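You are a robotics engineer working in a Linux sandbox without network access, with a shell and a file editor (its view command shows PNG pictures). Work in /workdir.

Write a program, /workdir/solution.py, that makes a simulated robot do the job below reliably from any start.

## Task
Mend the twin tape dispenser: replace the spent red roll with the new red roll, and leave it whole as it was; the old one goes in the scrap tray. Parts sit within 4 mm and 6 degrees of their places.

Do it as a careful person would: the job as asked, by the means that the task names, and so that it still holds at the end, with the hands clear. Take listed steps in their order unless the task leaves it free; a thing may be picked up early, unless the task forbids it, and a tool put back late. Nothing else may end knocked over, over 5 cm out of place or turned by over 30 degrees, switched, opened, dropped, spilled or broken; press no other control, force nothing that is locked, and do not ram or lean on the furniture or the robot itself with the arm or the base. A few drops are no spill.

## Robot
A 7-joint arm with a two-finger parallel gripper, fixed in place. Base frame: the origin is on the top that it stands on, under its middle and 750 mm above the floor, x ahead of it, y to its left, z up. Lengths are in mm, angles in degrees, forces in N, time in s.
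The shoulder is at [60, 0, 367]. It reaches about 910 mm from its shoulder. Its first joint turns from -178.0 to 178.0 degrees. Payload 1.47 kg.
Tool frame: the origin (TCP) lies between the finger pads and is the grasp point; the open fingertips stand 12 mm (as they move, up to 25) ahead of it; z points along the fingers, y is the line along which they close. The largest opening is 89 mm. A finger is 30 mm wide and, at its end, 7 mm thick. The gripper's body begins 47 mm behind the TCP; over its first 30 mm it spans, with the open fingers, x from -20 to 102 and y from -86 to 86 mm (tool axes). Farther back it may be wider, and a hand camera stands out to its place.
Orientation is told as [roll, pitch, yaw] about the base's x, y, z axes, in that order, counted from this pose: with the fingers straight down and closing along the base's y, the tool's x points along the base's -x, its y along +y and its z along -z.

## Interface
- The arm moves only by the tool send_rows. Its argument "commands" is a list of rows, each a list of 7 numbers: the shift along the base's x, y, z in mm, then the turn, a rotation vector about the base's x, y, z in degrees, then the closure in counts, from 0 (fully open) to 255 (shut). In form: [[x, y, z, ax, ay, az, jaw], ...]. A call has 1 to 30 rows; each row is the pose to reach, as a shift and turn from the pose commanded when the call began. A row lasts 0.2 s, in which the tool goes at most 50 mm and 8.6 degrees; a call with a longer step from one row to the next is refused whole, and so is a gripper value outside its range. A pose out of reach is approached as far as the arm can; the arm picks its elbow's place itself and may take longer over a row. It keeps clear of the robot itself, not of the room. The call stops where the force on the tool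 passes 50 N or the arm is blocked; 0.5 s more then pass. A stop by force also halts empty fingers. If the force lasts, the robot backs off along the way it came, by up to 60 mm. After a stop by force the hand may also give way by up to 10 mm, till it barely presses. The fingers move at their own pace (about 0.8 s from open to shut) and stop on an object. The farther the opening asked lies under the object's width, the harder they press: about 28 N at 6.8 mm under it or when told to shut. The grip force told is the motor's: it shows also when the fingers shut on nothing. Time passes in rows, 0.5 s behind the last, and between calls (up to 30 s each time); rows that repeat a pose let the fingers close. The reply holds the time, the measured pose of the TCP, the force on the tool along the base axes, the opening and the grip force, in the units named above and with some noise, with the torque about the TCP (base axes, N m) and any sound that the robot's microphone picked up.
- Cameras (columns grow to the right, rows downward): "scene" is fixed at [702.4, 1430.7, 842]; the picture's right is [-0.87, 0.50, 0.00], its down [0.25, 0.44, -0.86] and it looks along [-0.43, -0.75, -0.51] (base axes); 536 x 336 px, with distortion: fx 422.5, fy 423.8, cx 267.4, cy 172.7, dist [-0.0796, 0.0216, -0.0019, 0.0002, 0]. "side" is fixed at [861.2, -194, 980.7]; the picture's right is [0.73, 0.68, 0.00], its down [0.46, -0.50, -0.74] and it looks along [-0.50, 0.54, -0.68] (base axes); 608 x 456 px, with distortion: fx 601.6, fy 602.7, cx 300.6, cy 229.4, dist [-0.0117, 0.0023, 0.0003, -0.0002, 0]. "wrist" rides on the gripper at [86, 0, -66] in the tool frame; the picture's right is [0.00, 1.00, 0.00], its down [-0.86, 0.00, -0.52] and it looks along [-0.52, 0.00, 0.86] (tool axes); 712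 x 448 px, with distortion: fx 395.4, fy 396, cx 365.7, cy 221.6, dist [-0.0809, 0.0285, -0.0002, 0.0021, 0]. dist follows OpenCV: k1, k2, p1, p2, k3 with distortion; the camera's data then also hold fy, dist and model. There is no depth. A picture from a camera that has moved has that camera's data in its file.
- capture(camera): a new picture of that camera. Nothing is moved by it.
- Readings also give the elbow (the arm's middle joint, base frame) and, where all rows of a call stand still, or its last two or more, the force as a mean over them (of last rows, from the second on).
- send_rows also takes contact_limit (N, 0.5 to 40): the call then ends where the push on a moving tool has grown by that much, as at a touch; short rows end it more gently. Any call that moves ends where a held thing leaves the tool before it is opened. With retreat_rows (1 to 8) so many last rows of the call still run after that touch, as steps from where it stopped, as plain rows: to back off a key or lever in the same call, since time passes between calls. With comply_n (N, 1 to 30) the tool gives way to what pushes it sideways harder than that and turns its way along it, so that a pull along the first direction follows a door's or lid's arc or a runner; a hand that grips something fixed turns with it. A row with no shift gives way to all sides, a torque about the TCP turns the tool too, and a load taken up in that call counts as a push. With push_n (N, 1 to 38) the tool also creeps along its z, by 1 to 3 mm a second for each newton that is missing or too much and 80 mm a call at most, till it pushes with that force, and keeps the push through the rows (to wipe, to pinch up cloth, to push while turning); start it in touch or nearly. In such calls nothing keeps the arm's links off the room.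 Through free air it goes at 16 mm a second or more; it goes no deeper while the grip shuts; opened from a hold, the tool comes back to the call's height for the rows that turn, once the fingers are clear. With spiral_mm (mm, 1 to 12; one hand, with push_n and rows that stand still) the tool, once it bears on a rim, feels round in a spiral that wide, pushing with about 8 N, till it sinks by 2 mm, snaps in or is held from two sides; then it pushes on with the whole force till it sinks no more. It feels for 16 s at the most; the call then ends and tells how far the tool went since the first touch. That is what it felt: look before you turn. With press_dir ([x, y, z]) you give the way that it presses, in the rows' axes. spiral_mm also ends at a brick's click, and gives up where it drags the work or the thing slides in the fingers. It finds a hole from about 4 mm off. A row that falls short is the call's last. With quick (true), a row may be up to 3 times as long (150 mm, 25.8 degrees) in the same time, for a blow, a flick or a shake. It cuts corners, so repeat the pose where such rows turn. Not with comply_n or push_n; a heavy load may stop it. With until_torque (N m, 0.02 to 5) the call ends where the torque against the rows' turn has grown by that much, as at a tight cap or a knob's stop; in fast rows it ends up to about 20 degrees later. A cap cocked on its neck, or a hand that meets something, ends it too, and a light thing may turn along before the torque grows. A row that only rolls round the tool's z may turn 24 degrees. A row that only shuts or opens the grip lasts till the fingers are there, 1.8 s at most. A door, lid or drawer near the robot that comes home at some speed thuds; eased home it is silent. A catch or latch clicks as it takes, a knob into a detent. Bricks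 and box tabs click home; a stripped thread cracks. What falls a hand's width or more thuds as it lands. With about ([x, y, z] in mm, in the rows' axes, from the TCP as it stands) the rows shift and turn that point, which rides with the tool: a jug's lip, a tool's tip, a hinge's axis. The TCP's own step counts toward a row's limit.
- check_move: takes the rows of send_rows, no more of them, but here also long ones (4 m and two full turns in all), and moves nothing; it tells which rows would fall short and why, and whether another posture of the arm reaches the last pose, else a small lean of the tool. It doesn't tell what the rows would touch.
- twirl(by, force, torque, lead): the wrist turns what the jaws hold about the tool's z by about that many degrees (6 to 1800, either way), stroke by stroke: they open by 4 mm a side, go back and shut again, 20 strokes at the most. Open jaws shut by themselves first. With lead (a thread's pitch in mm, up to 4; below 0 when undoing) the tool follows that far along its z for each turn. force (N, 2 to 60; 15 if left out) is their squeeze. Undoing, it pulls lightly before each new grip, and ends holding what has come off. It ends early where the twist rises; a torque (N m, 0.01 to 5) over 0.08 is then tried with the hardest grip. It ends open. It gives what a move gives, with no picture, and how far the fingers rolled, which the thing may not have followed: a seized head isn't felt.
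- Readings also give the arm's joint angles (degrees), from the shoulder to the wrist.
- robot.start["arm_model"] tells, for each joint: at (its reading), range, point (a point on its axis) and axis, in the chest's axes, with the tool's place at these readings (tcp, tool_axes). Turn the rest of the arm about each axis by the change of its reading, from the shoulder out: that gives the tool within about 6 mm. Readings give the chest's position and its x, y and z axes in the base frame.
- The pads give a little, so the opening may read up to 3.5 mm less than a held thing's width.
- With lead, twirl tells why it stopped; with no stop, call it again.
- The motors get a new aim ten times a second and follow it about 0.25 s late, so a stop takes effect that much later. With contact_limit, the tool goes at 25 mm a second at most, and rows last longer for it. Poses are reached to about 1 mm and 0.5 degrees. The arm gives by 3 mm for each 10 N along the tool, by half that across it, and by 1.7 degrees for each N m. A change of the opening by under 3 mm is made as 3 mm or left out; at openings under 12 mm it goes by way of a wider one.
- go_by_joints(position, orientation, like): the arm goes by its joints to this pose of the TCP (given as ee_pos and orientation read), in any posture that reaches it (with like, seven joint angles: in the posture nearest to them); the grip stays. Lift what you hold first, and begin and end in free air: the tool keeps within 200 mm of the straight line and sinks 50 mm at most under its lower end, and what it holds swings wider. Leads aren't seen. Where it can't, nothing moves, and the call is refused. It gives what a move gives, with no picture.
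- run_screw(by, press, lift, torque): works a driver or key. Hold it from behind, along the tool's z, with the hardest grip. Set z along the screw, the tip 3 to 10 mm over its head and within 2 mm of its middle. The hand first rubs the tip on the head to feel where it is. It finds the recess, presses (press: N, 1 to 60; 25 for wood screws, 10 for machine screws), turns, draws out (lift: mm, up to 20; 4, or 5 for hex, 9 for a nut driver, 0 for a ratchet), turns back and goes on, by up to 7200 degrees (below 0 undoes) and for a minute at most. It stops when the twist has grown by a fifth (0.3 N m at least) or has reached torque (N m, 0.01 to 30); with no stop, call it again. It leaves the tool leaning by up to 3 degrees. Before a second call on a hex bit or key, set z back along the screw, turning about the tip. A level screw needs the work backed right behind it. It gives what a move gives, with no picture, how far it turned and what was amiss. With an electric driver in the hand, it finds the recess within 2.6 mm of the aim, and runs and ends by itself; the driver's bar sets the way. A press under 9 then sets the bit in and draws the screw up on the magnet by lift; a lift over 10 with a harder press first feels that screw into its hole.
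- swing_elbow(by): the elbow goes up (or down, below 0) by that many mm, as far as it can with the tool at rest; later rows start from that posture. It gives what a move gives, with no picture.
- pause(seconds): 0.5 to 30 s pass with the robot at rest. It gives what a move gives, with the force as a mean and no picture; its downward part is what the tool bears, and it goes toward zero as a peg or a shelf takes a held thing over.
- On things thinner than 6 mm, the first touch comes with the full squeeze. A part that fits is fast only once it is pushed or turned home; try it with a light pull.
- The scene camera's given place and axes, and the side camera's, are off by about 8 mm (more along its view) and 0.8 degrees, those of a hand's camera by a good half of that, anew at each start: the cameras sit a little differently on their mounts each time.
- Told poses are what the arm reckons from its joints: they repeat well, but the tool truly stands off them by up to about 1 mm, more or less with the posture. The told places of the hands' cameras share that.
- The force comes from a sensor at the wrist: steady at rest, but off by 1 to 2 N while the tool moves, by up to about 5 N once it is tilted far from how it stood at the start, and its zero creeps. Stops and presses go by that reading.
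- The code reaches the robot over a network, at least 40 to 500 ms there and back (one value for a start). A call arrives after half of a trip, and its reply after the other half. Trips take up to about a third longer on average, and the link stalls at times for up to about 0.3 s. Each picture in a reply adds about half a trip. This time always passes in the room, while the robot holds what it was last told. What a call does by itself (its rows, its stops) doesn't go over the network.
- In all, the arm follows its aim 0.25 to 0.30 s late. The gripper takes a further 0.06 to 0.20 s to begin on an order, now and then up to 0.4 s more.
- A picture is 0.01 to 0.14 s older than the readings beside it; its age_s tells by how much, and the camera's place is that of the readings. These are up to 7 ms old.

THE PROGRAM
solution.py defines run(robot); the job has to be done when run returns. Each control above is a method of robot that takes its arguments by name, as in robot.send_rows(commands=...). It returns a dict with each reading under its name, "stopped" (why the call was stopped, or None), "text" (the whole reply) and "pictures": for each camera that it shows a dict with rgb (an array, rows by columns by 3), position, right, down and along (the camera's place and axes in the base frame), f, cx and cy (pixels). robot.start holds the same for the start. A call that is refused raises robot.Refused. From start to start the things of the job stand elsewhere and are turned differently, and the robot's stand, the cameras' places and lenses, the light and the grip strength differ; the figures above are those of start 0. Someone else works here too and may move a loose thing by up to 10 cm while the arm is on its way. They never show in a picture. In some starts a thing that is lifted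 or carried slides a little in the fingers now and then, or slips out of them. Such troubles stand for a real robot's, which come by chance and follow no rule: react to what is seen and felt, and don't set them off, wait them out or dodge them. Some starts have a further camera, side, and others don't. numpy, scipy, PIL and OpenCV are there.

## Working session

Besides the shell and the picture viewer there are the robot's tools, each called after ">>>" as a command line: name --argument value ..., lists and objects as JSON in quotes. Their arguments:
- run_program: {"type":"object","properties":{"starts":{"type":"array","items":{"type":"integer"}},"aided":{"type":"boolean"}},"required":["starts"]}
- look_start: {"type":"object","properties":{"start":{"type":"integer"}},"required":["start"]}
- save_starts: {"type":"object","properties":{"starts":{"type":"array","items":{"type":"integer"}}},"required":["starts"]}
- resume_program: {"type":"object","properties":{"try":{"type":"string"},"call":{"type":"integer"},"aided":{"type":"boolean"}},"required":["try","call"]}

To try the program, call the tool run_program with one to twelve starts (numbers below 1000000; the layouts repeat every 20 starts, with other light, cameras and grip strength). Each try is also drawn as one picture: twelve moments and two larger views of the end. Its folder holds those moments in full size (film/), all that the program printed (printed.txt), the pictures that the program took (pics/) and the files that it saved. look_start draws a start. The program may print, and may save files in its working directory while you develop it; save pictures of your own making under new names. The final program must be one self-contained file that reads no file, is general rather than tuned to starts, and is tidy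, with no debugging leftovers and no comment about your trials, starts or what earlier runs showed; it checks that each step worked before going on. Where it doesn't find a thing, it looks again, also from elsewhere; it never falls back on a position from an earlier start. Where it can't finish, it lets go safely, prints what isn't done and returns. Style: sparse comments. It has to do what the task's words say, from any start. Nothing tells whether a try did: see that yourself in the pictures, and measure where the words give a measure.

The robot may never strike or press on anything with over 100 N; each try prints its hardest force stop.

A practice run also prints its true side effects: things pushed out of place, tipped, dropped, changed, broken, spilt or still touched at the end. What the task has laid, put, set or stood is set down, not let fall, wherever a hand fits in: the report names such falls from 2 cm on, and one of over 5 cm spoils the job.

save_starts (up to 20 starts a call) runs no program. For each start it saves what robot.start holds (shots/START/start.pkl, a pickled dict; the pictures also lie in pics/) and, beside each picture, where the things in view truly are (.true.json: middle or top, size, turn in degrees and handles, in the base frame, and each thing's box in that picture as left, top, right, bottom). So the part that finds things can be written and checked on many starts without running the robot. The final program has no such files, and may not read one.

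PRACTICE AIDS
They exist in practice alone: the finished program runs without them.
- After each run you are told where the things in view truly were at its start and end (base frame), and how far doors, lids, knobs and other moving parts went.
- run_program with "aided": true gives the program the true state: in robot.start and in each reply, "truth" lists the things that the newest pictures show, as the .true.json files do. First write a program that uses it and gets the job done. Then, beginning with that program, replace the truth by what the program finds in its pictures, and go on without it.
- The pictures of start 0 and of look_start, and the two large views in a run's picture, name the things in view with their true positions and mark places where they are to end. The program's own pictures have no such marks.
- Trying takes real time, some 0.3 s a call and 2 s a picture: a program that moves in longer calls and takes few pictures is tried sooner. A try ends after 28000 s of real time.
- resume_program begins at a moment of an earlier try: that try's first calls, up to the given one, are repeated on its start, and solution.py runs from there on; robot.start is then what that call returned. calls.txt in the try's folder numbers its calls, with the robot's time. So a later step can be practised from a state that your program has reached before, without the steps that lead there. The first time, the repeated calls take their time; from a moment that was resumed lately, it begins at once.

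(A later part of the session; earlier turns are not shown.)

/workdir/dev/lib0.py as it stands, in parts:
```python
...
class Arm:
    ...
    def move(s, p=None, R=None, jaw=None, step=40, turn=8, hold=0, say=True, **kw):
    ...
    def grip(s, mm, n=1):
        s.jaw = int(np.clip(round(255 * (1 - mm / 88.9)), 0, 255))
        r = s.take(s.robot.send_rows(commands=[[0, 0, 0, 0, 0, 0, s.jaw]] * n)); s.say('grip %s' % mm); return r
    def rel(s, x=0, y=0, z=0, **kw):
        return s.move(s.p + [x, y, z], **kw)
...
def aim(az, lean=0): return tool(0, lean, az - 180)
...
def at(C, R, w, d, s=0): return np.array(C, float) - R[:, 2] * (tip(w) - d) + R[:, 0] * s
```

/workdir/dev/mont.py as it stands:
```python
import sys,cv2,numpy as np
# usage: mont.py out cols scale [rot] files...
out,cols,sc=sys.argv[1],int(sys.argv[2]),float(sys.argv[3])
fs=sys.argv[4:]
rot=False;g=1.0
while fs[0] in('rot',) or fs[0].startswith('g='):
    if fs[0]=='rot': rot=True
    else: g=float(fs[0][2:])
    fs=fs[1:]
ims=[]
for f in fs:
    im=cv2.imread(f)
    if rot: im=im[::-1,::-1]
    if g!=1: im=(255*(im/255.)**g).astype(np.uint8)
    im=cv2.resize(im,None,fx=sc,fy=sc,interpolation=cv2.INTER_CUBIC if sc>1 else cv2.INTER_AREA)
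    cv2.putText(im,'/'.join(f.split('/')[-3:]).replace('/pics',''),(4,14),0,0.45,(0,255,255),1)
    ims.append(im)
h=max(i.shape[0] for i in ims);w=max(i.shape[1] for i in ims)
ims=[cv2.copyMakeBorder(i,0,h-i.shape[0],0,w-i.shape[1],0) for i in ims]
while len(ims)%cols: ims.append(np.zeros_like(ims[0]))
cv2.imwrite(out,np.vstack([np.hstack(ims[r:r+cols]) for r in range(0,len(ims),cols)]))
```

View /tmp/a.png

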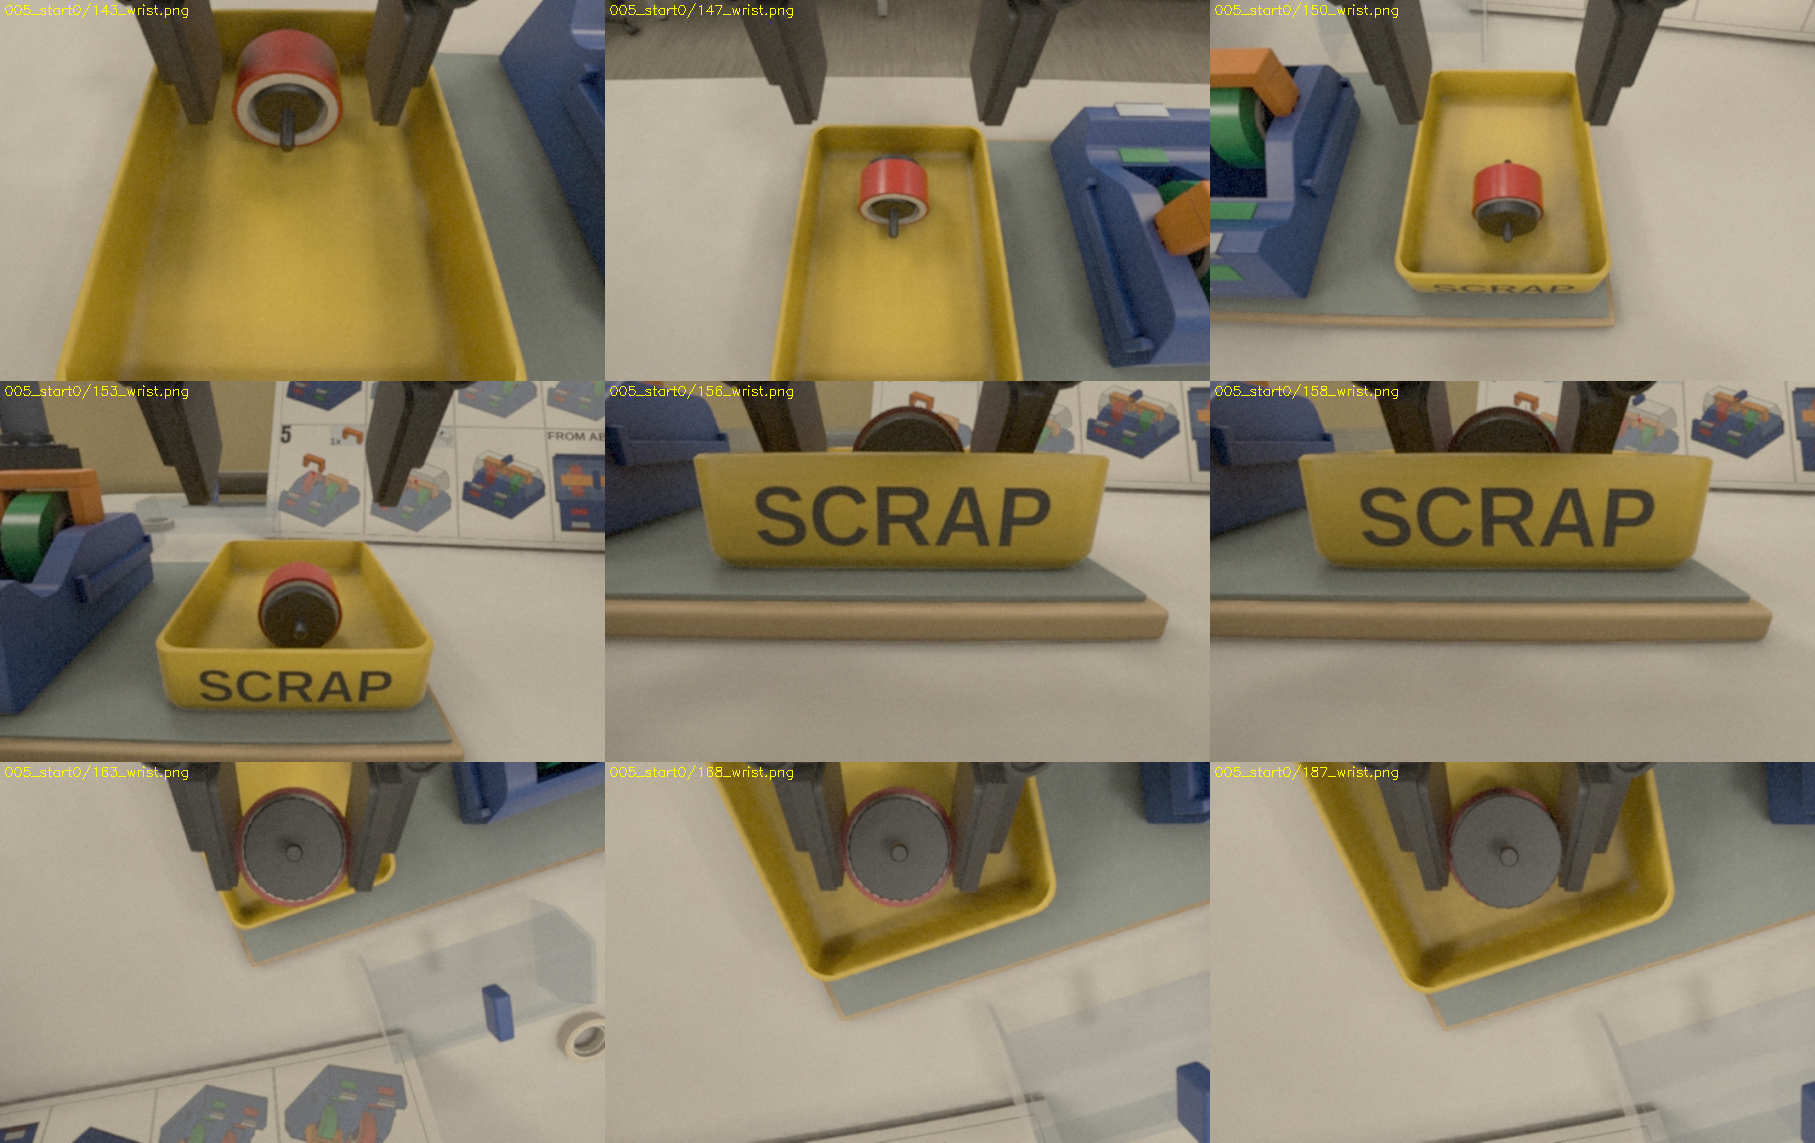

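View /tmp/b.png

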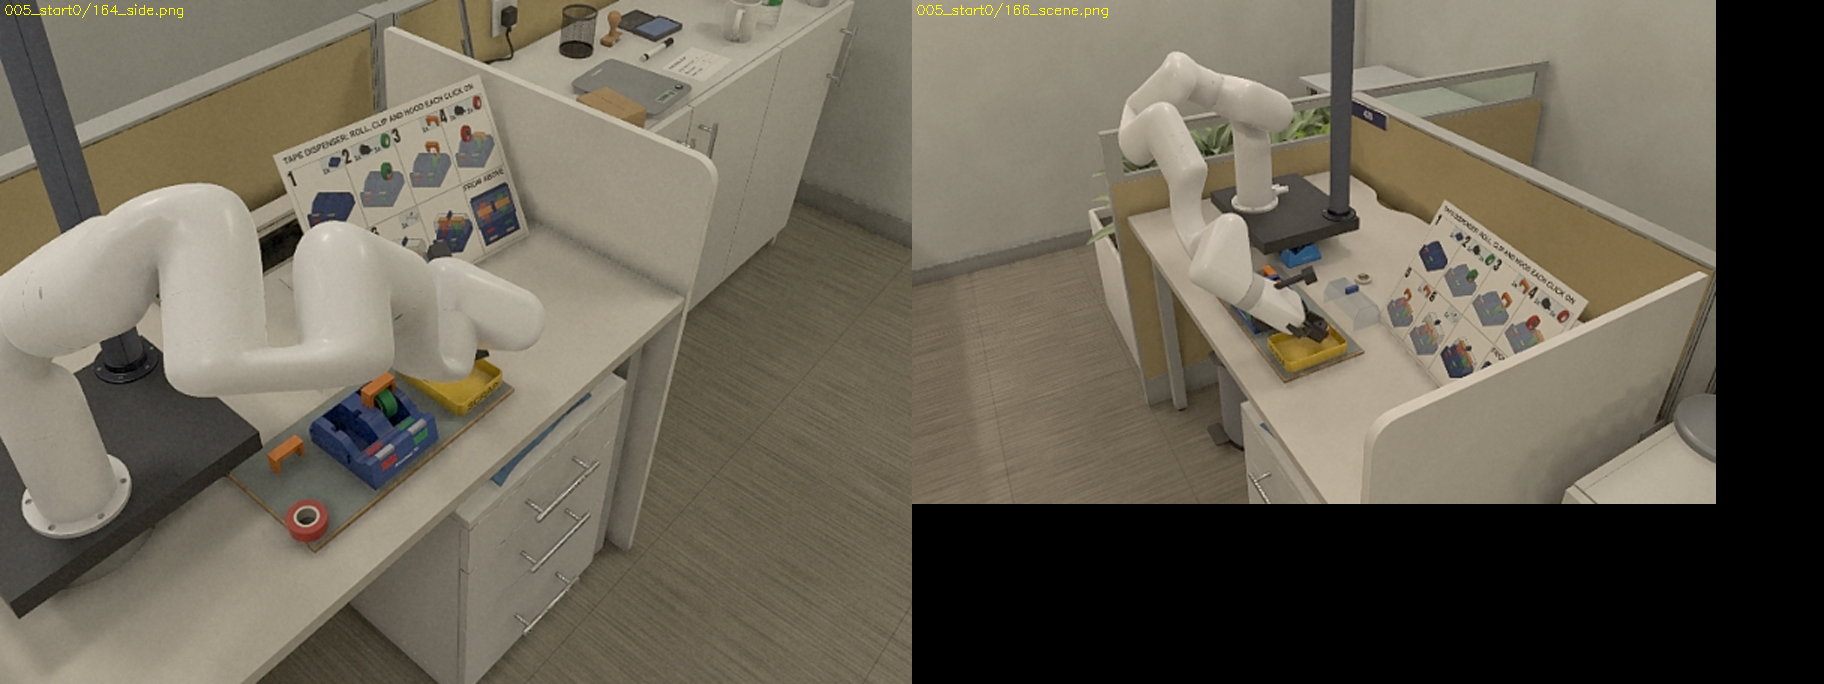

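```bash
cd /workdir; grep -n '203.0\|201.7' runs/005_start0/calls.txt
cat > dev/e5.py <<'E'
def run(robot):
    a = Arm(robot)
    def T(): 
        r=a.robot.capture(camera='wrist')
        for t in r['truth']:
            if t['name'] in ('ribbed spool','spent red roll','red roll','twin tape dispenser') and abs(t['centre'][1]-390)>2: print('    TRUE', t['name'], t.get('centre'), t.get('yaw'), t.get('tilt'), t.get('foot_top_z'))
    a.grip(48); T()
    a.move(a.p-a.R[:,2]*45+[0,0,5], step=10); T()
    a.rel(z=70); a.move([190,500,140],aim(90)); a.grip(70); T()
    a.move([160,470,60],aim(90,-20)); T()
    a.move([190,500,160],aim(90))
    a.move([240,200,160],aim(0)); T()
    a.move([240,200,36]); T(); a.grip(0)
    a.rel(z=100)
    a.move([172,328,135],aim(0)); T()
    a.move([172,328,100]); a.move([172,328,80],step=1.5,contact_limit=3); T()
    a.grip(66); a.rel(z=50); T()
    a.move([159,522,140],aim(0)); a.grip(45); T()
    a.move([159,522,80]); T()
    a.move([159,522,66],step=2,contact_limit=3); T()
    a.grip(0); T(); a.rel(z=30,step=5); T()
    a.move([159,522,160]); a.move([172,328,160]); T()
    a.move([172,328,135]); T()
    a.move([172,328,100],step=1.5,contact_limit=3); T()
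    for k in range(6):
        r=a.rel(z=-1.5,hold=2)
        if 'heard' in r['text'] or a.force[2]>30: break
    T()
E
cat dev/lib0.py dev/e5.py > solution.py
```

```text
144:144 201.7 s send_rows
145:145 203.0 s send_rows
```

>>> resume_program --try "005_start0" --call 145 --aided true

```text
start 0: the program ran to its end; ended at 273 s after 50 calls; force stops 0; side effects: red lane spool is still touched; picture: runs/006_start0/film.png
truly, at the start (base frame, mm): ribbed spool middle [180.0, 391.0, 54.0], turned 64.0 degrees; ribbed spool middle [180.0, 329.0, 54.0], turned 67.0 degrees; green roll middle [180.0, 391.0, 54.0], turned 64.0 degrees; spool clip middle [180.0, 391.0, 74.0], turned 90.0 degrees; red roll middle [240.0, 200.0, 20.0], turned 159.0 degrees; spool clip middle [180.0, 329.0, 74.0], turned 90.0 degrees; dust hood middle [179.0, 360.0, 77.0], turned 90.0 degrees; spent red roll middle [180.0, 329.0, 54.0], turned 67.0 degrees; scrap tray top [190.0, 522.0, 14.0], turned 90.0 degrees; twin tape dispenser middle [200.0, 360.0, 37.0], turned 90.0 degrees; tape work board middle [180.0, 380.0, 5.0], turned 90.0 degrees; scrap tray middle [190.0, 522.0, 24.0], turned 90.0 degrees
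truly, at the end (base frame, mm): ribbed spool middle [178.0, 388.0, 54.0], turned 1.0 degrees; ribbed spool middle [171.0, 328.0, 63.0], turned 162.0 degrees; green roll middle [178.0, 388.0, 54.0], turned 1.0 degrees; spool clip middle [158.0, 381.0, 71.0], turned 87.0 degrees; red roll middle [232.0, 220.0, 20.0], turned 152.0 degrees; spool clip middle [140.0, 249.0, 27.0], turned 90.0 degrees; dust hood middle [30.0, 440.0, 35.0], turned 90.0 degrees; spent red roll middle [159.0, 522.0, 24.0], turned 162.0 degrees; scrap tray top [190.0, 522.0, 14.0], turned 90.0 degrees; twin tape dispenser middle [199.0, 359.0, 37.0], turned 91.0 degrees; tape work board middle [180.0, 380.0, 5.0], turned 90.0 degrees; scrap tray middle [190.0, 522.0, 24.0], turned 90.0 degrees; tape dispenser middle [16.0, 174.0, 22.0], turned 91.0 degrees; nearly used-up tape end middle [13.0, 171.0, 18.0], turned -89.0 degrees; nearly used-up tape roll middle [1.0, 171.0, 33.0], turned 106.0 degrees; full tape roll middle [-67.0, 343.0, 6.0], turned 90.0 degrees
truly, parts that move: top pedestal drawer slides from 0 (shut) to 405 (open) mm: 0 at the start, 0 to 0 on the way, 0 at the end
l [232.0, 220.0, 20.0] 152.0 0 [10.0, 29.0]
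    TRUE spent red roll [159.0, 522.0, 24.0] 162.0 180 [14.0, 33.0]
    TRUE twin tape dispenser [199.0, 359.0, 37.0] 91.0 0 [10.0, 64.0]
 t 254.6 p [158.4, 521.0, 159.2] o [0.3, 0.1, -179.8] F [0.7, 0.0, 0.3] T [-0.01, 0.1, -0.01] w 29.9 g 27.7  []
 t 256.3 p [171.6, 326.6, 159.7] o [0.2, 0.1, -179.9] F [0.6, 0.3, 0.5] T [-0.06, 0.09, 0.0] w 29.9 g 27.7  []
    TRUE ribbed spool [171.0, 327.0, 131.0] 162.0 176 [106.0, 156.0]
    TRUE red roll [232.0, 220.0, 20.0] 152.0 0 [10.0, 29.0]
    TRUE spent red roll [159.0, 522.0, 24.0] 162.0 180 [14.0, 33.0]
    TRUE twin tape dispenser [199.0, 359.0, 37.0] 91.0 0 [10.0, 64.0]
 t 257.6 p [171.3, 327.0, 134.7] o [0.3, 0.1, -179.8] F [0.7, 0.0, 0.2] T [-0.01, 0.1, -0.01] w 29.9 g 28.0  []
    TRUE ribbed spool [171.0, 328.0, 106.0] 162.0 176 [81.0, 131.0]
    TRUE red roll [232.0, 220.0, 20.0] 152.0 0 [10.0, 29.0]
    TRUE spent red roll [159.0, 522.0, 24.0] 162.0 180 [14.0, 33.0]
    TRUE twin tape dispenser [199.0, 359.0, 37.0] 91.0 0 [10.0, 64.0]
 t 263.5 p [171.6, 327.9, 100.0] o [0.3, 0.1, -179.8] F [0.7, 0.1, 0.3] T [-0.02, 0.11, 0.0] w 29.9 g 28.0  []
    TRUE ribbed spool [171.0, 328.0, 72.0] 162.0 176 [47.0, 97.0]
    TRUE red roll [232.0, 220.0, 20.0] 152.0 0 [10.0, 29.0]
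    TRUE spent red roll [159.0, 522.0, 24.0] 162.0 180 [14.0, 33.0]
    TRUE twin tape dispenser [199.0, 359.0, 37.0] 91.0 0 [10.0, 64.0]
 t 265.2 p [171.6, 327.6, 97.7] o [0.3, 0.1, -179.8] F [0.5, -0.2, 0.1] T [0.02, 0.08, -0.01] w 29.9 g 27.9  ['mf: [0.6, 0.01, 0.22]']
 t 266.6 p [171.5, 327.8, 96.7] o [0.3, 0.1, -179.8] F [0.9, 0.0, 0.2] T [-0.01, 0.13, -0.01] w 29.9 g 28.1  ['mf: [0.68, 0.03, 0.19]']
 t 268.0 p [171.5, 327.7, 95.8] o [0.3, 0.1, -179.8] F [1.0, -0.1, 0.2] T [0.01, 0.14, 0.0] w 29.9 g 27.8  ['mf: [0.62, -0.04, 0.26]']
 t 269.4 p [171.5, 328.0, 93.2] o [0.3, 0.1, -179.8] F [0.8, -0.1, 0.2] T [0.0, 0.11, -0.01] w 29.9 g 27.2  ['mf: [0.74, 0.04, 0.17]']
 t 270.7 p [171.6, 327.9, 92.2] o [0.3, 0.1, -179.8] F [0.6, -0.1, 0.2] T [0.0, 0.1, -0.01] w 29.9 g 28.3  ['mf: [0.56, 0.02, 0.17]']
 t 272.1 p [171.4, 327.8, 91.3] o [0.3, 0.1, -179.8] F [0.5, -0.2, 0.2] T [0.02, 0.08, -0.01] w 29.9 g 27.9  ['mf: [0.58, -0.1, 0.25]']
    TRUE ribbed spool [171.0, 328.0, 63.0] 162.0 176 [38.0, 88.0]
    TRUE red roll [232.0, 220.0, 20.0] 152.0 0 [10.0, 29.0]
    TRUE spent red roll [159.0, 522.0, 24.0] 162.0 180 [14.0, 33.0]
    TRUE twin tape dispenser [199.0, 359.0, 37.0] 91.0 0 [10.0, 64.0]
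```

```bash
cd /workdir; R=runs/006_start0; grep -v 'twin tape' $R/printed.txt | head -66 | cut -c1-170 | awk '!(/TRUE/ && seen[$0]++)'; P=$R/pics;  F=($(ls $P/*wrist.png)); echo ${#F[@]};  python3 dev/mont.py /tmp/a.png 3 0.8 rot g=0.6 ${F[@]:1:9}
```

```text
grip 48 t 204.2 p [172.3, 517.1, 40.1] o [-0.2, 51.8, -20.2] F [0.0, -0.3, 0.1] T [0.01, 0.0, -0.04] w 47.9 g 0.0  ['mf: [-0.06, -0.18, 0.23]']
    TRUE ribbed spool [158.0, 521.0, 38.0] 162.0 177 [13.0, 63.0]
    TRUE red roll [240.0, 200.0, 20.0] 159.0 0 [10.0, 29.0]
    TRUE spent red roll [159.0, 522.0, 24.0] 162.0 180 [14.0, 33.0]
 t 206.5 p [205.3, 504.9, 73.5] o [-0.1, 51.8, -20.2] F [-0.1, -0.2, 0.1] T [0.0, -0.01, -0.03] w 47.9 g 0.0  []
 t 208.0 p [204.9, 504.8, 143.2] o [-0.1, 51.8, -20.2] F [-0.2, -0.2, 0.0] T [0.0, -0.01, -0.03] w 47.9 g 0.1  []
 t 211.2 p [190.5, 500.0, 140.2] o [0.1, 0.0, -89.8] F [0.6, -0.2, 0.1] T [0.02, 0.09, -0.01] w 47.9 g 0.2  []
grip 70 t 212.6 p [190.4, 500.0, 140.2] o [0.1, 0.0, -89.8] F [0.8, -0.1, 0.1] T [0.01, 0.12, -0.01] w 69.8 g 0.0  ['mf: [0.68, -0.19, 0.12]']
 t 214.3 p [161.4, 469.6, 60.5] o [0.0, -20.4, -89.9] F [1.8, 0.5, 1.5] T [0.0, 0.19, -0.09] w 69.8 g 0.1  []
 t 216.8 p [190.1, 500.1, 158.9] o [-0.1, -0.2, -89.8] F [0.8, -0.1, 0.1] T [0.0, 0.11, -0.01] w 69.8 g 0.1  []
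 t 220.8 p [240.4, 200.2, 160.2] o [-0.2, -0.1, -180.0] F [0.6, 0.1, 0.1] T [-0.02, 0.1, -0.01] w 69.8 g 0.0  []
 t 222.7 p [241.2, 201.6, 38.4] o [-0.6, 0.1, -179.9] F [0.8, 1.2, 4.9] T [0.13, 0.16, -0.05] w 72.0 g 2.1  []
    TRUE red roll [231.0, 212.0, 19.0] 158.0 0 [10.0, 29.0]
grip 0 t 228.8 p [240.9, 200.9, 37.9] o [-0.2, -0.2, -179.7] F [0.0, -1.0, 7.8] T [-0.11, 0.13, 0.01] w 25.2 g 21.2  ['mf: [-0.13, -0.86, 7.7]']
 t 230.2 p [240.6, 199.7, 136.3] o [-0.2, -0.2, -179.7] F [0.7, 0.0, 0.2] T [-0.01, 0.1, -0.01] w 25.2 g 21.2  []
 t 231.9 p [172.2, 328.5, 134.7] o [-0.2, -0.2, -179.7] F [0.7, -0.1, 0.2] T [0.0, 0.11, -0.01] w 25.2 g 21.0  []
    TRUE red roll [232.0, 220.0, 20.0] 152.0 0 [10.0, 29.0]
 t 233.2 p [172.6, 328.3, 100.4] o [-0.2, -0.1, -179.8] F [0.5, 0.0, 0.3] T [0.0, 0.08, -0.01] w 25.2 g 21.1  []
 t 236.9 p [172.2, 328.5, 81.6] o [-0.2, -0.1, -179.8] F [0.3, -0.1, 0.7] T [-0.01, 0.05, 0.0] w 25.2 g 21.4 STOP []
grip 66 t 238.8 p [172.1, 322.3, 80.3] o [0.2, -0.4, -180.0] F [1.4, -9.9, 3.6] T [0.14, 0.05, -0.06] w 65.2 g 0.0  ['mf: [1.34, -4.56, 1.96]']
 t 240.0 p [171.8, 328.3, 130.8] o [-0.1, -0.3, -179.7] F [0.7, 0.0, 0.6] T [0.01, 0.1, -0.01] w 65.5 g 0.0  ['heard: pop']
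 t 242.9 p [159.5, 520.5, 139.6] o [0.3, 0.1, -179.8] F [0.5, -0.3, 0.3] T [0.04, 0.07, -0.01] w 65.5 g 0.1  []
grip 45 t 244.2 p [159.5, 520.5, 139.7] o [0.3, 0.1, -179.8] F [0.4, -0.3, 0.3] T [0.03, 0.06, 0.0] w 45.7 g 0.0  ['mf: [0.56, -0.14, 0.38]']
 t 245.7 p [158.9, 521.2, 79.6] o [0.3, 0.1, -179.8] F [0.7, -0.2, 0.7] T [0.03, 0.11, -0.01] w 45.7 g 0.1  []
 t 248.2 p [159.1, 520.8, 66.1] o [0.3, 0.1, -179.8] F [0.4, -0.1, 0.5] T [0.01, 0.07, -0.01] w 45.7 g 0.2  []
grip 0 t 249.9 p [159.0, 520.6, 66.2] o [0.3, 0.1, -179.8] F [0.6, -0.5, 0.8] T [0.05, 0.09, -0.01] w 29.9 g 28.0  ['mf: [0.7, -0.17, 0.62]']
    TRUE ribbed spool [158.0, 521.0, 38.0] 162.0 176 [13.0, 63.0]
 t 252.2 p [159.0, 520.7, 95.5] o [0.3, 0.1, -179.8] F [0.6, 0.0, 0.1] T [0.0, 0.08, -0.01] w 29.9 g 27.8  []
    TRUE ribbed spool [159.0, 521.0, 67.0] 162.0 176 [43.0, 92.0]
 t 254.6 p [158.4, 521.0, 159.2] o [0.3, 0.1, -179.8] F [0.7, 0.0, 0.3] T [-0.01, 0.1, -0.01] w 29.9 g 27.7  []
 t 256.3 p [171.6, 326.6, 159.7] o [0.2, 0.1, -179.9] F [0.6, 0.3, 0.5] T [-0.06, 0.09, 0.0] w 29.9 g 27.7  []
18
```

View /tmp/a.png

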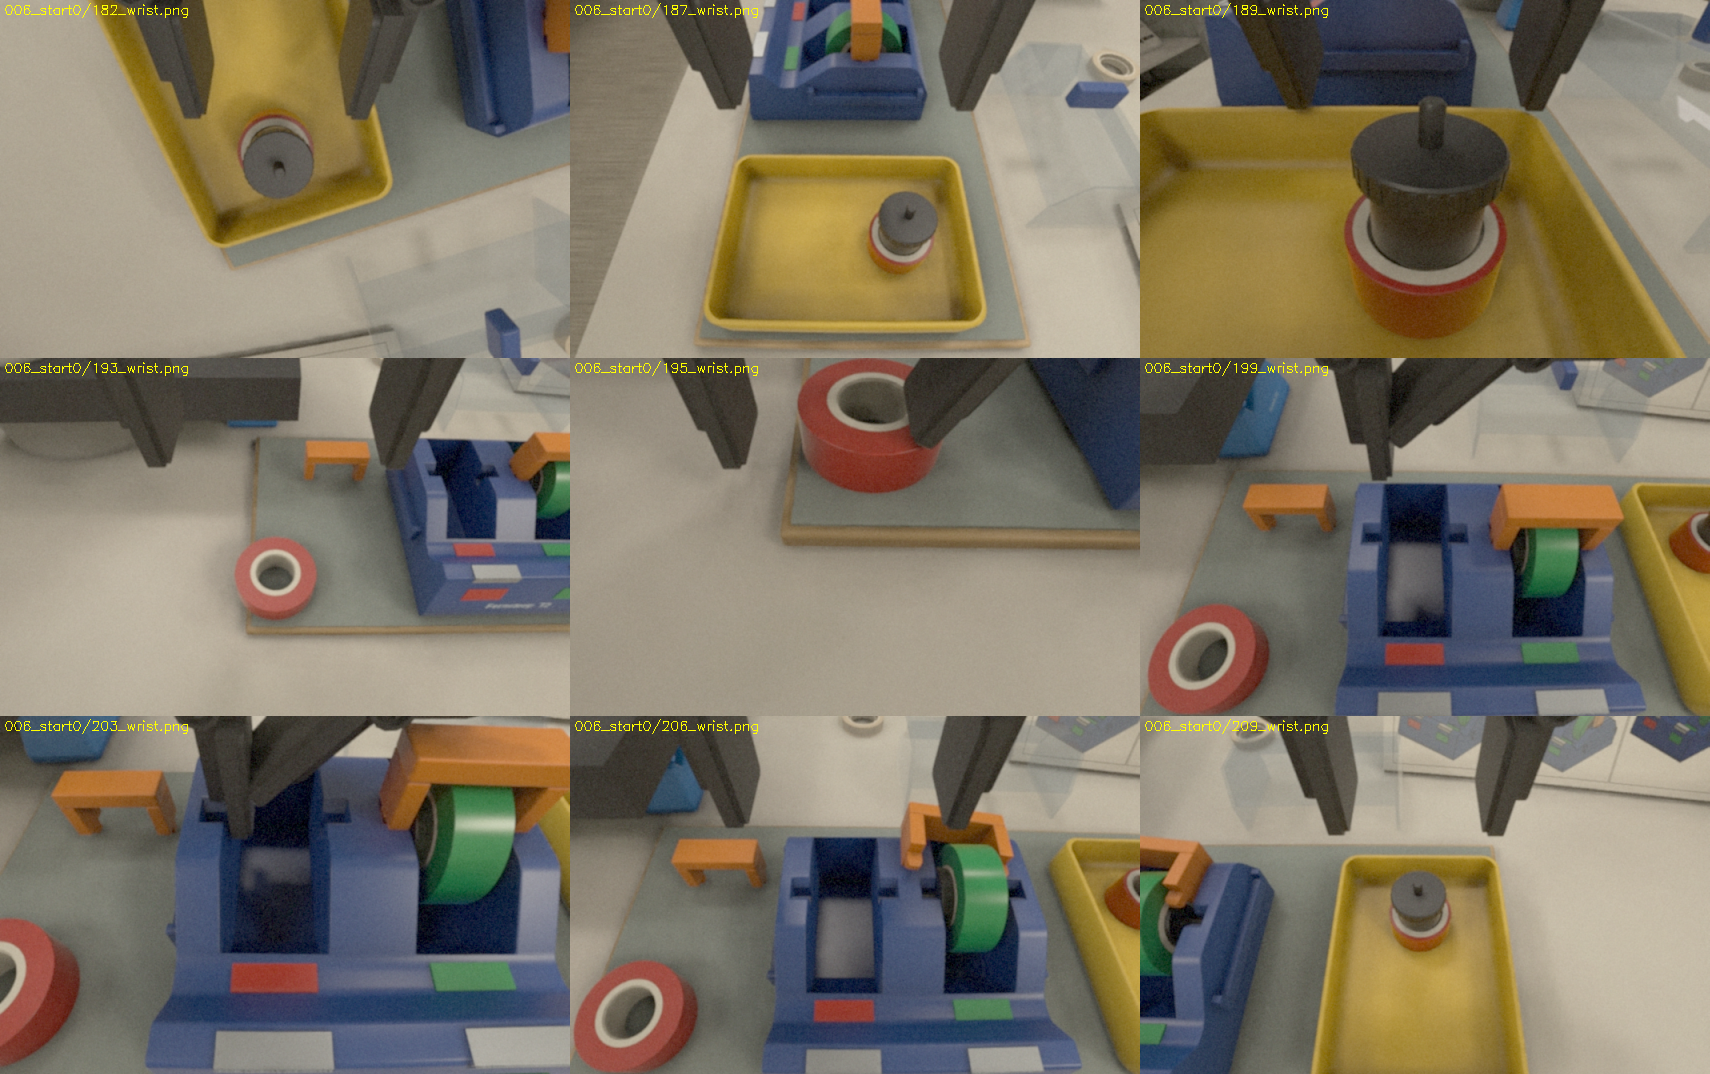

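```bash
cd /workdir; grep -n ' 22[0-3]\.' runs/006_start0/calls.txt
cat > dev/e6.py <<'E'
def run(robot):
    a = Arm(robot)
    last={}
    def T(): 
        r=a.robot.capture(camera='wrist'); out={}
        for t in r['truth']:
            if t['name'] in ('ribbed spool','spent red roll','red roll','twin tape dispenser') and abs(t['centre'][1]-390)>2:
                s=(t.get('centre'), t.get('yaw'), t.get('tilt'), t.get('foot_top_z'))
                if last.get(t['name'])!=s: print('    TRUE', t['name'], *s)
                last[t['name']]=s
        return {k:np.array(v[0]) for k,v in last.items()}
    for z in (130,100,80,62):
        a.move([240,200,z],aim(0)); c=T()['red roll']
    a.move([c[0],c[1],62]); T()
    a.move([c[0],c[1],35],step=3,contact_limit=3); T(); a.grip(0); T()
    a.rel(z=100)
    a.move([172,328,135],aim(90)); T()
    a.move([172,328,100]); a.move([172,328,80],step=1.5,contact_limit=3); T()
    a.grip(66); a.rel(z=50); c=T()['red roll']
    a.move([159,522,140],aim(90)); a.grip(45); T()
    a.move([158,521,80]); T()
    a.move([158,521,70],step=2,contact_limit=3); T()
    a.grip(0); T(); a.rel(z=30,step=5); T()
    a.move([159,522,160]); a.move([c[0],c[1],160]); T()
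    a.move([c[0],c[1],140]); T()
    a.move([c[0],c[1],100],step=1.5,contact_limit=3); T()
    for k in range(6):
        if 'heard' in a.r['text'] or a.force[2]>30: break
        r=a.rel(z=-1.5,hold=2)
    T()
E
cat dev/lib0.py dev/e6.py > solution.py
```

```text
157:157 220.8 s send_rows
158:158 221.0 s capture
159:159 222.7 s send_rows
160:160 222.9 s capture
```

>>> resume_program --try "006_start0" --call 158 --aided true

```text
start 0: the program ran to its end; ended at 278 s after 48 calls; force stops 0; side effects: red lane spool is still touched; red roll is still touched; picture: runs/007_start0/film.png
truly, at the start (base frame, mm): ribbed spool middle [180.0, 391.0, 54.0], turned 64.0 degrees; ribbed spool middle [180.0, 329.0, 54.0], turned 67.0 degrees; green roll middle [180.0, 391.0, 54.0], turned 64.0 degrees; spool clip middle [180.0, 391.0, 74.0], turned 90.0 degrees; red roll middle [240.0, 200.0, 20.0], turned 159.0 degrees; spool clip middle [180.0, 329.0, 74.0], turned 90.0 degrees; dust hood middle [179.0, 360.0, 77.0], turned 90.0 degrees; spent red roll middle [180.0, 329.0, 54.0], turned 67.0 degrees; scrap tray top [190.0, 522.0, 14.0], turned 90.0 degrees; twin tape dispenser middle [200.0, 360.0, 37.0], turned 90.0 degrees; tape work board middle [180.0, 380.0, 5.0], turned 90.0 degrees; scrap tray middle [190.0, 522.0, 24.0], turned 90.0 degrees
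truly, at the end (base frame, mm): ribbed spool middle [179.0, 390.0, 54.0], turned 178.0 degrees; ribbed spool middle [172.0, 329.0, 75.0], turned 162.0 degrees; green roll middle [179.0, 390.0, 54.0], turned 178.0 degrees; spool clip middle [179.0, 390.0, 74.0], turned 90.0 degrees; red roll middle [172.0, 329.0, 73.0], turned -112.0 degrees; spool clip middle [140.0, 249.0, 27.0], turned 90.0 degrees; dust hood middle [30.0, 440.0, 35.0], turned 90.0 degrees; spent red roll middle [159.0, 522.0, 24.0], turned 162.0 degrees; scrap tray top [190.0, 522.0, 14.0], turned 90.0 degrees; twin tape dispenser middle [199.0, 359.0, 37.0], turned 90.0 degrees; tape work board middle [180.0, 380.0, 5.0], turned 90.0 degrees; scrap tray middle [190.0, 522.0, 24.0], turned 90.0 degrees; tape dispenser middle [16.0, 174.0, 22.0], turned 91.0 degrees; tape spool middle [1.0, 174.0, 33.0], turned 118.0 degrees; nearly used-up tape roll middle [1.0, 171.0, 33.0], turned 106.0 degrees; full tape roll middle [-67.0, 343.0, 6.0], turned 90.0 degrees
truly, parts that move: top pedestal drawer slides from 0 (shut) to 405 (open) mm: 0 at the start, 0 to 0 on the way, 0 at the end
.2, 0.2, -90.2] F [0.8, 0.0, 0.3] T [-0.01, 0.12, 0.0] w 65.9 g 0.1  []
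grip 45 t 250.3 p [158.7, 520.9, 140.6] o [0.2, 0.1, -90.2] F [0.5, 0.0, 0.5] T [-0.01, 0.07, -0.01] w 44.6 g 0.0  ['mf: [0.63, -0.06, 0.28]']
    TRUE spent red roll [159.0, 522.0, 24.0] 162.0 180 [14.0, 33.0]
 t 251.8 p [157.9, 520.0, 80.5] o [0.2, 0.1, -90.2] F [0.8, 0.1, 0.5] T [0.0, 0.1, -0.01] w 44.6 g 0.0  []
 t 253.8 p [158.2, 520.3, 70.3] o [0.2, 0.1, -90.2] F [0.7, 0.0, -0.1] T [-0.01, 0.11, -0.01] w 44.6 g 0.0  []
grip 0 t 255.5 p [158.2, 520.3, 70.5] o [0.2, 0.1, -90.2] F [0.7, -0.1, 0.5] T [0.0, 0.1, 0.0] w 29.9 g 27.9  ['mf: [0.59, 0.01, 0.28]']
    TRUE spent red roll [158.0, 522.0, 24.0] 162.0 180 [14.0, 33.0]
 t 257.8 p [157.6, 519.8, 100.6] o [0.2, 0.2, -90.2] F [0.7, 0.2, 0.1] T [-0.03, 0.1, 0.0] w 29.9 g 27.8  []
    TRUE ribbed spool [158.0, 521.0, 68.0] 162.0 177 [43.0, 93.0]
 t 260.1 p [158.7, 520.8, 159.6] o [0.2, 0.1, -90.2] F [0.6, 0.0, 0.4] T [-0.01, 0.09, -0.01] w 29.9 g 27.7  []
 t 261.9 p [171.7, 326.6, 159.4] o [0.0, 0.1, -90.2] F [0.5, -0.1, 0.3] T [0.01, 0.08, -0.01] w 29.9 g 28.1  []
    TRUE ribbed spool [172.0, 328.0, 127.0] 162.0 178 [102.0, 151.0]
 t 263.2 p [171.9, 327.7, 139.8] o [0.0, 0.0, -90.1] F [0.6, 0.2, 0.5] T [-0.03, 0.09, -0.01] w 29.9 g 28.1  []
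    TRUE ribbed spool [172.0, 328.0, 107.0] 162.0 178 [82.0, 132.0]
 t 268.9 p [172.0, 327.9, 108.1] o [0.0, 0.0, -90.1] F [0.8, 0.0, 0.3] T [-0.02, 0.13, 0.0] w 29.9 g 28.3 STOP []
    TRUE ribbed spool [172.0, 329.0, 76.0] 162.0 178 [51.0, 100.0]
    TRUE red roll [172.0, 329.0, 73.0] -112.0 0 [64.0, 83.0]
 t 270.6 p [171.7, 327.6, 108.0] o [0.0, 0.1, -90.1] F [1.3, 0.8, 2.7] T [0.02, 0.13, -0.02] w 29.9 g 27.9  ['mf: [1.25, 0.74, 2.76]']
 t 272.0 p [171.7, 327.6, 108.0] o [0.0, 0.0, -90.1] F [0.2, -2.2, 9.1] T [-0.03, 0.15, -0.02] w 29.9 g 27.9  ['mf: [0.1, -2.26, 9.09]']
 t 273.3 p [171.7, 327.6, 108.0] o [0.0, 0.0, -90.1] F [-0.2, -3.1, 12.0] T [-0.07, 0.13, 0.0] w 29.9 g 28.0  ['mf: [-0.31, -3.35, 11.93]']
 t 274.7 p [171.7, 327.6, 108.0] o [0.0, 0.0, -90.1] F [-1.0, -5.4, 17.5] T [-0.09, 0.14, -0.03] w 29.9 g 27.4  ['mf: [-0.95, -5.46, 17.51]']
 t 276.1 p [171.8, 327.7, 108.0] o [0.0, 0.0, -90.1] F [-1.2, -6.4, 20.2] T [-0.11, 0.18, -0.03] w 29.9 g 27.5  ['mf: [-1.29, -6.5, 20.29]']
 t 277.4 p [171.8, 327.8, 108.0] o [0.0, 0.0, -90.1] F [-1.9, -8.3, 25.7] T [-0.18, 0.19, -0.01] w 29.9 g 27.8  ['mf: [-1.99, -8.57, 25.86]']
    TRUE ribbed spool [172.0, 329.0, 75.0] 162.0 178 [51.0, 100.0]
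```

```bash
cd /workdir; R=runs/007_start0; head -28 $R/printed.txt | cut -c1-150; P=$R/pics;  F=($(ls $P/*wrist.png)); echo ${#F[@]};  python3 dev/mont.py /tmp/a.png 3 0.8 rot g=0.6 ${F[3]} ${F[6]} ${F[8]} ${F[9]} ${F[12]} ${F[13]} ${F[16]} ${F[17]} ${F[18]}
```

```text
 t 222.1 p [239.9, 199.6, 130.0] o [-0.1, -0.2, -180.0] F [0.5, -0.1, 0.1] T [0.0, 0.08, -0.01] w 69.8 g 0.0  []
    TRUE ribbed spool [158.0, 521.0, 38.0] 162.0 177 [13.0, 63.0]
    TRUE red roll [240.0, 200.0, 20.0] 159.0 0 [10.0, 29.0]
    TRUE twin tape dispenser [199.0, 359.0, 37.0] 90.0 0 [10.0, 64.0]
 t 223.5 p [239.7, 199.6, 100.2] o [-0.1, -0.1, -179.9] F [0.7, 0.1, -0.1] T [-0.03, 0.1, -0.01] w 69.8 g 0.0  []
    TRUE red roll [230.0, 229.0, 20.0] 158.0 0 [10.0, 29.0]
 t 224.9 p [240.1, 199.7, 79.3] o [0.3, 0.2, -180.0] F [0.6, 0.1, 0.2] T [-0.03, 0.09, -0.01] w 69.8 g 0.0  []
 t 226.2 p [240.0, 199.8, 61.2] o [0.3, 0.2, -180.0] F [0.5, -0.1, -0.1] T [0.0, 0.09, -0.01] w 69.8 g 0.2  []
 t 228.3 p [229.8, 227.4, 61.3] o [0.3, 0.2, -180.0] F [0.5, 0.0, 0.3] T [-0.01, 0.08, -0.01] w 69.8 g 0.1  []
 t 231.2 p [230.2, 227.7, 34.6] o [0.3, 0.2, -180.0] F [0.6, -0.1, 0.1] T [0.0, 0.1, -0.01] w 69.8 g 0.1  []
grip 0 t 233.5 p [230.0, 227.7, 34.8] o [0.1, -0.1, -179.8] F [0.4, -0.1, 0.5] T [0.0, 0.08, 0.0] w 54.0 g 27.9  ['mf: [0.48, -0.07, 0.5]']
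    TRUE red roll [230.0, 228.0, 20.0] 158.0 0 [10.0, 29.0]
 t 236.0 p [229.8, 229.1, 134.7] o [0.0, -0.2, -179.8] F [0.7, -0.2, 0.0] T [0.02, 0.11, 0.0] w 54.0 g 27.1  []
 t 239.3 p [171.6, 328.0, 134.3] o [0.1, -0.1, -89.6] F [0.7, 0.0, 0.0] T [-0.01, 0.1, -0.01] w 54.0 g 27.0  []
    TRUE red roll [172.0, 328.0, 119.0] -112.0 0 [109.0, 128.0]
 t 240.6 p [171.8, 327.9, 99.1] o [0.1, -0.1, -89.7] F [0.8, 0.0, -0.2] T [0.0, 0.12, -0.01] w 54.0 g 28.0  []
 t 243.1 p [172.1, 328.2, 88.9] o [0.1, -0.1, -89.7] F [0.8, 0.1, 0.8] T [-0.02, 0.11, -0.01] w 54.0 g 27.9 STOP []
    TRUE red roll [172.0, 328.0, 74.0] -112.0 0 [64.0, 83.0]
grip 66 t 244.8 p [172.1, 328.1, 88.8] o [0.1, -0.1, -89.7] F [0.5, 0.1, 0.4] T [-0.02, 0.07, -0.01] w 65.9 g 0.1  ['mf: [0.66, -0.01, 0.51]']
 t 246.0 p [171.9, 327.4, 138.9] o [0.1, 0.0, -89.7] F [0.6, 0.2, 0.3] T [-0.03, 0.09, 0.0] w 65.9 g 0.0  []
 t 248.9 p [158.8, 521.0, 140.7] o [0.2, 0.2, -90.2] F [0.8, 0.0, 0.3] T [-0.01, 0.12, 0.0] w 65.9 g 0.1  []
grip 45 t 250.3 p [158.7, 520.9, 140.6] o [0.2, 0.1, -90.2] F [0.5, 0.0, 0.5] T [-0.01, 0.07, -0.01] w 44.6 g 0.0  ['mf: [0.63, -0.06, 0.28]']
    TRUE spent red roll [159.0, 522.0, 24.0] 162.0 180 [14.0, 33.0]
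 t 251.8 p [157.9, 520.0, 80.5] o [0.2, 0.1, -90.2] F [0.8, 0.1, 0.5] T [0.0, 0.1, -0.01] w 44.6 g 0.0  []
 t 253.8 p [158.2, 520.3, 70.3] o [0.2, 0.1, -90.2] F [0.7, 0.0, -0.1] T [-0.01, 0.11, -0.01] w 44.6 g 0.0  []
grip 0 t 255.5 p [158.2, 520.3, 70.5] o [0.2, 0.1, -90.2] F [0.7, -0.1, 0.5] T [0.0, 0.1, 0.0] w 29.9 g 27.9  ['mf: [0.59, 0.01, 0.28]']
    TRUE spent red roll [158.0, 522.0, 24.0] 162.0 180 [14.0, 33.0]
 t 257.8 p [157.6, 519.8, 100.6] o [0.2, 0.2, -90.2] F [0.7, 0.2, 0.1] T [-0.03, 0.1, 0.0] w 29.9 g 27.8  []
20
```

View /tmp/a.png

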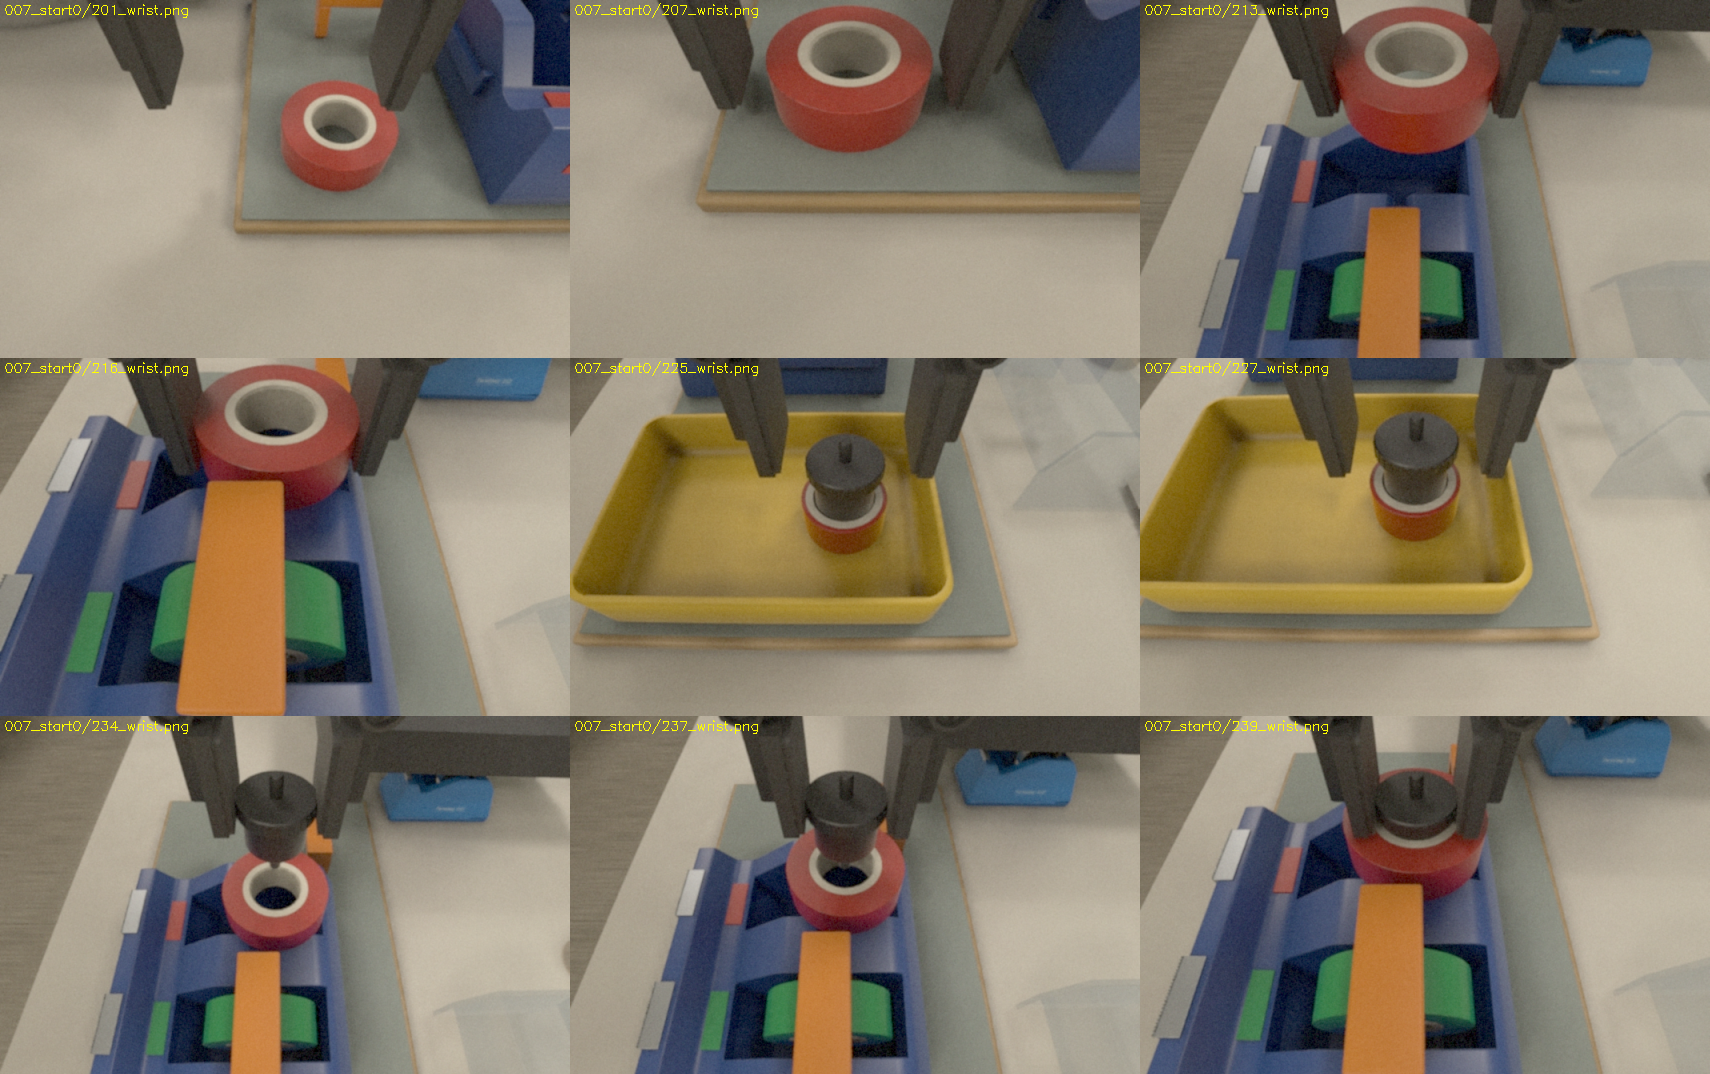

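```bash
cd /workdir; grep -n ' 26[89]\.' runs/007_start0/calls.txt
cat >> dev/lib0.py <<'E'
_last={}
def Tr(a, cam='wrist'):
    r=a.robot.capture(camera=cam)
    for t in r['truth']:
        if t['name'] in ('ribbed spool','spent red roll','red roll','twin tape dispenser','spool clip','dust hood') and not (t['name'] in('ribbed spool','spool clip') and abs(t['centre'][1]-390)<3):
            s=(t.get('centre'), t.get('yaw'), t.get('tilt'), t.get('foot_top_z'))
            if _last.get(t['name'])!=s: print('    TRUE', t['name'], *s)
            _last[t['name']]=s
    return {k:np.array(v[0]) for k,v in _last.items()}
def press(a, n=10, f=25, dz=1.5):
    for k in range(n):
        if 'heard' in a.r['text'] or a.force[2]>f: break
        r=a.rel(z=-dz,hold=2)
E
cat > dev/e7.py <<'E'
def run(robot):
    a = Arm(robot); T=lambda: Tr(a)
    a.rel(z=0.7); a.grip(42); T(); a.rel(z=25); a.grip(9); T()
    a.move([172,329,105],step=1.5,contact_limit=3); T(); press(a); T()
    a.rel(z=50); a.grip(66); c=T()['red roll']
    R=aim(180,58); p=at(c,R,54,6,3)
    a.move(p-R[:,2]*45+[0,0,50],aim(135,25)); a.move(p-R[:,2]*45,R); T()
    a.move(p,step=3,contact_limit=4); T(); a.grip(0); T()
    a.rel(z=60); T()
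    a.move([240,430,170],aim(90,0))
    R=aim(0,-32); p=at([212,522,14+27],R,54,6,3)
    a.move(p+[0,0,90],R); T(); a.move(p+[0,0,10]); a.move(p-[0,0,10],step=1.5,contact_limit=3); T()
    a.grip(66); T(); a.move(a.p-R[:,2]*50,step=10); c=T()['red roll']
    a.move([c[0],c[1],130],aim(0)); a.grip(34); T()
    a.move([c[0],c[1],c[2]+16.5+25.3],step=3,contact_limit=4); T(); a.grip(0); T()
    a.rel(z=80); a.move([179,328,160],aim(-90)); T()
    a.move([179,328,115]); T()
    a.move([179,328,85],step=1.5,contact_limit=3); T()
    a.grip(30); a.rel(z=60); T()
    a.move([140,249,150],aim(90)); a.grip(34); T()
    a.move([140,249,75]); a.move([140,249,53],step=3,contact_limit=4); a.grip(0); T()
    a.rel(z=90); a.move([179,328,140]); T(); a.move([179,328,112]); T()
    a.move([179,328,90],step=1.5,contact_limit=3); T(); press(a); T()
    a.grip(34); a.rel(z=60); T()
    a.move([30,440,150],aim(0)); c=T()['dust hood']; a.move([c[0],c[1],105]); c=T()['dust hood'];  a.move([c[0],c[1],81],step=3,contact_limit=4); a.grip(0); T()
    a.rel(z=110); a.move([179,359,190]); T(); a.move([179,359,150]); T()
    a.move([179,359,110],step=1.5,contact_limit=3); T(); press(a); T()
    a.grip(34); a.rel(z=60); T()
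E
cat dev/lib0.py dev/e7.py > solution.py
```

```text
198:198 268.9 s send_rows
199:199 269.1 s capture
```

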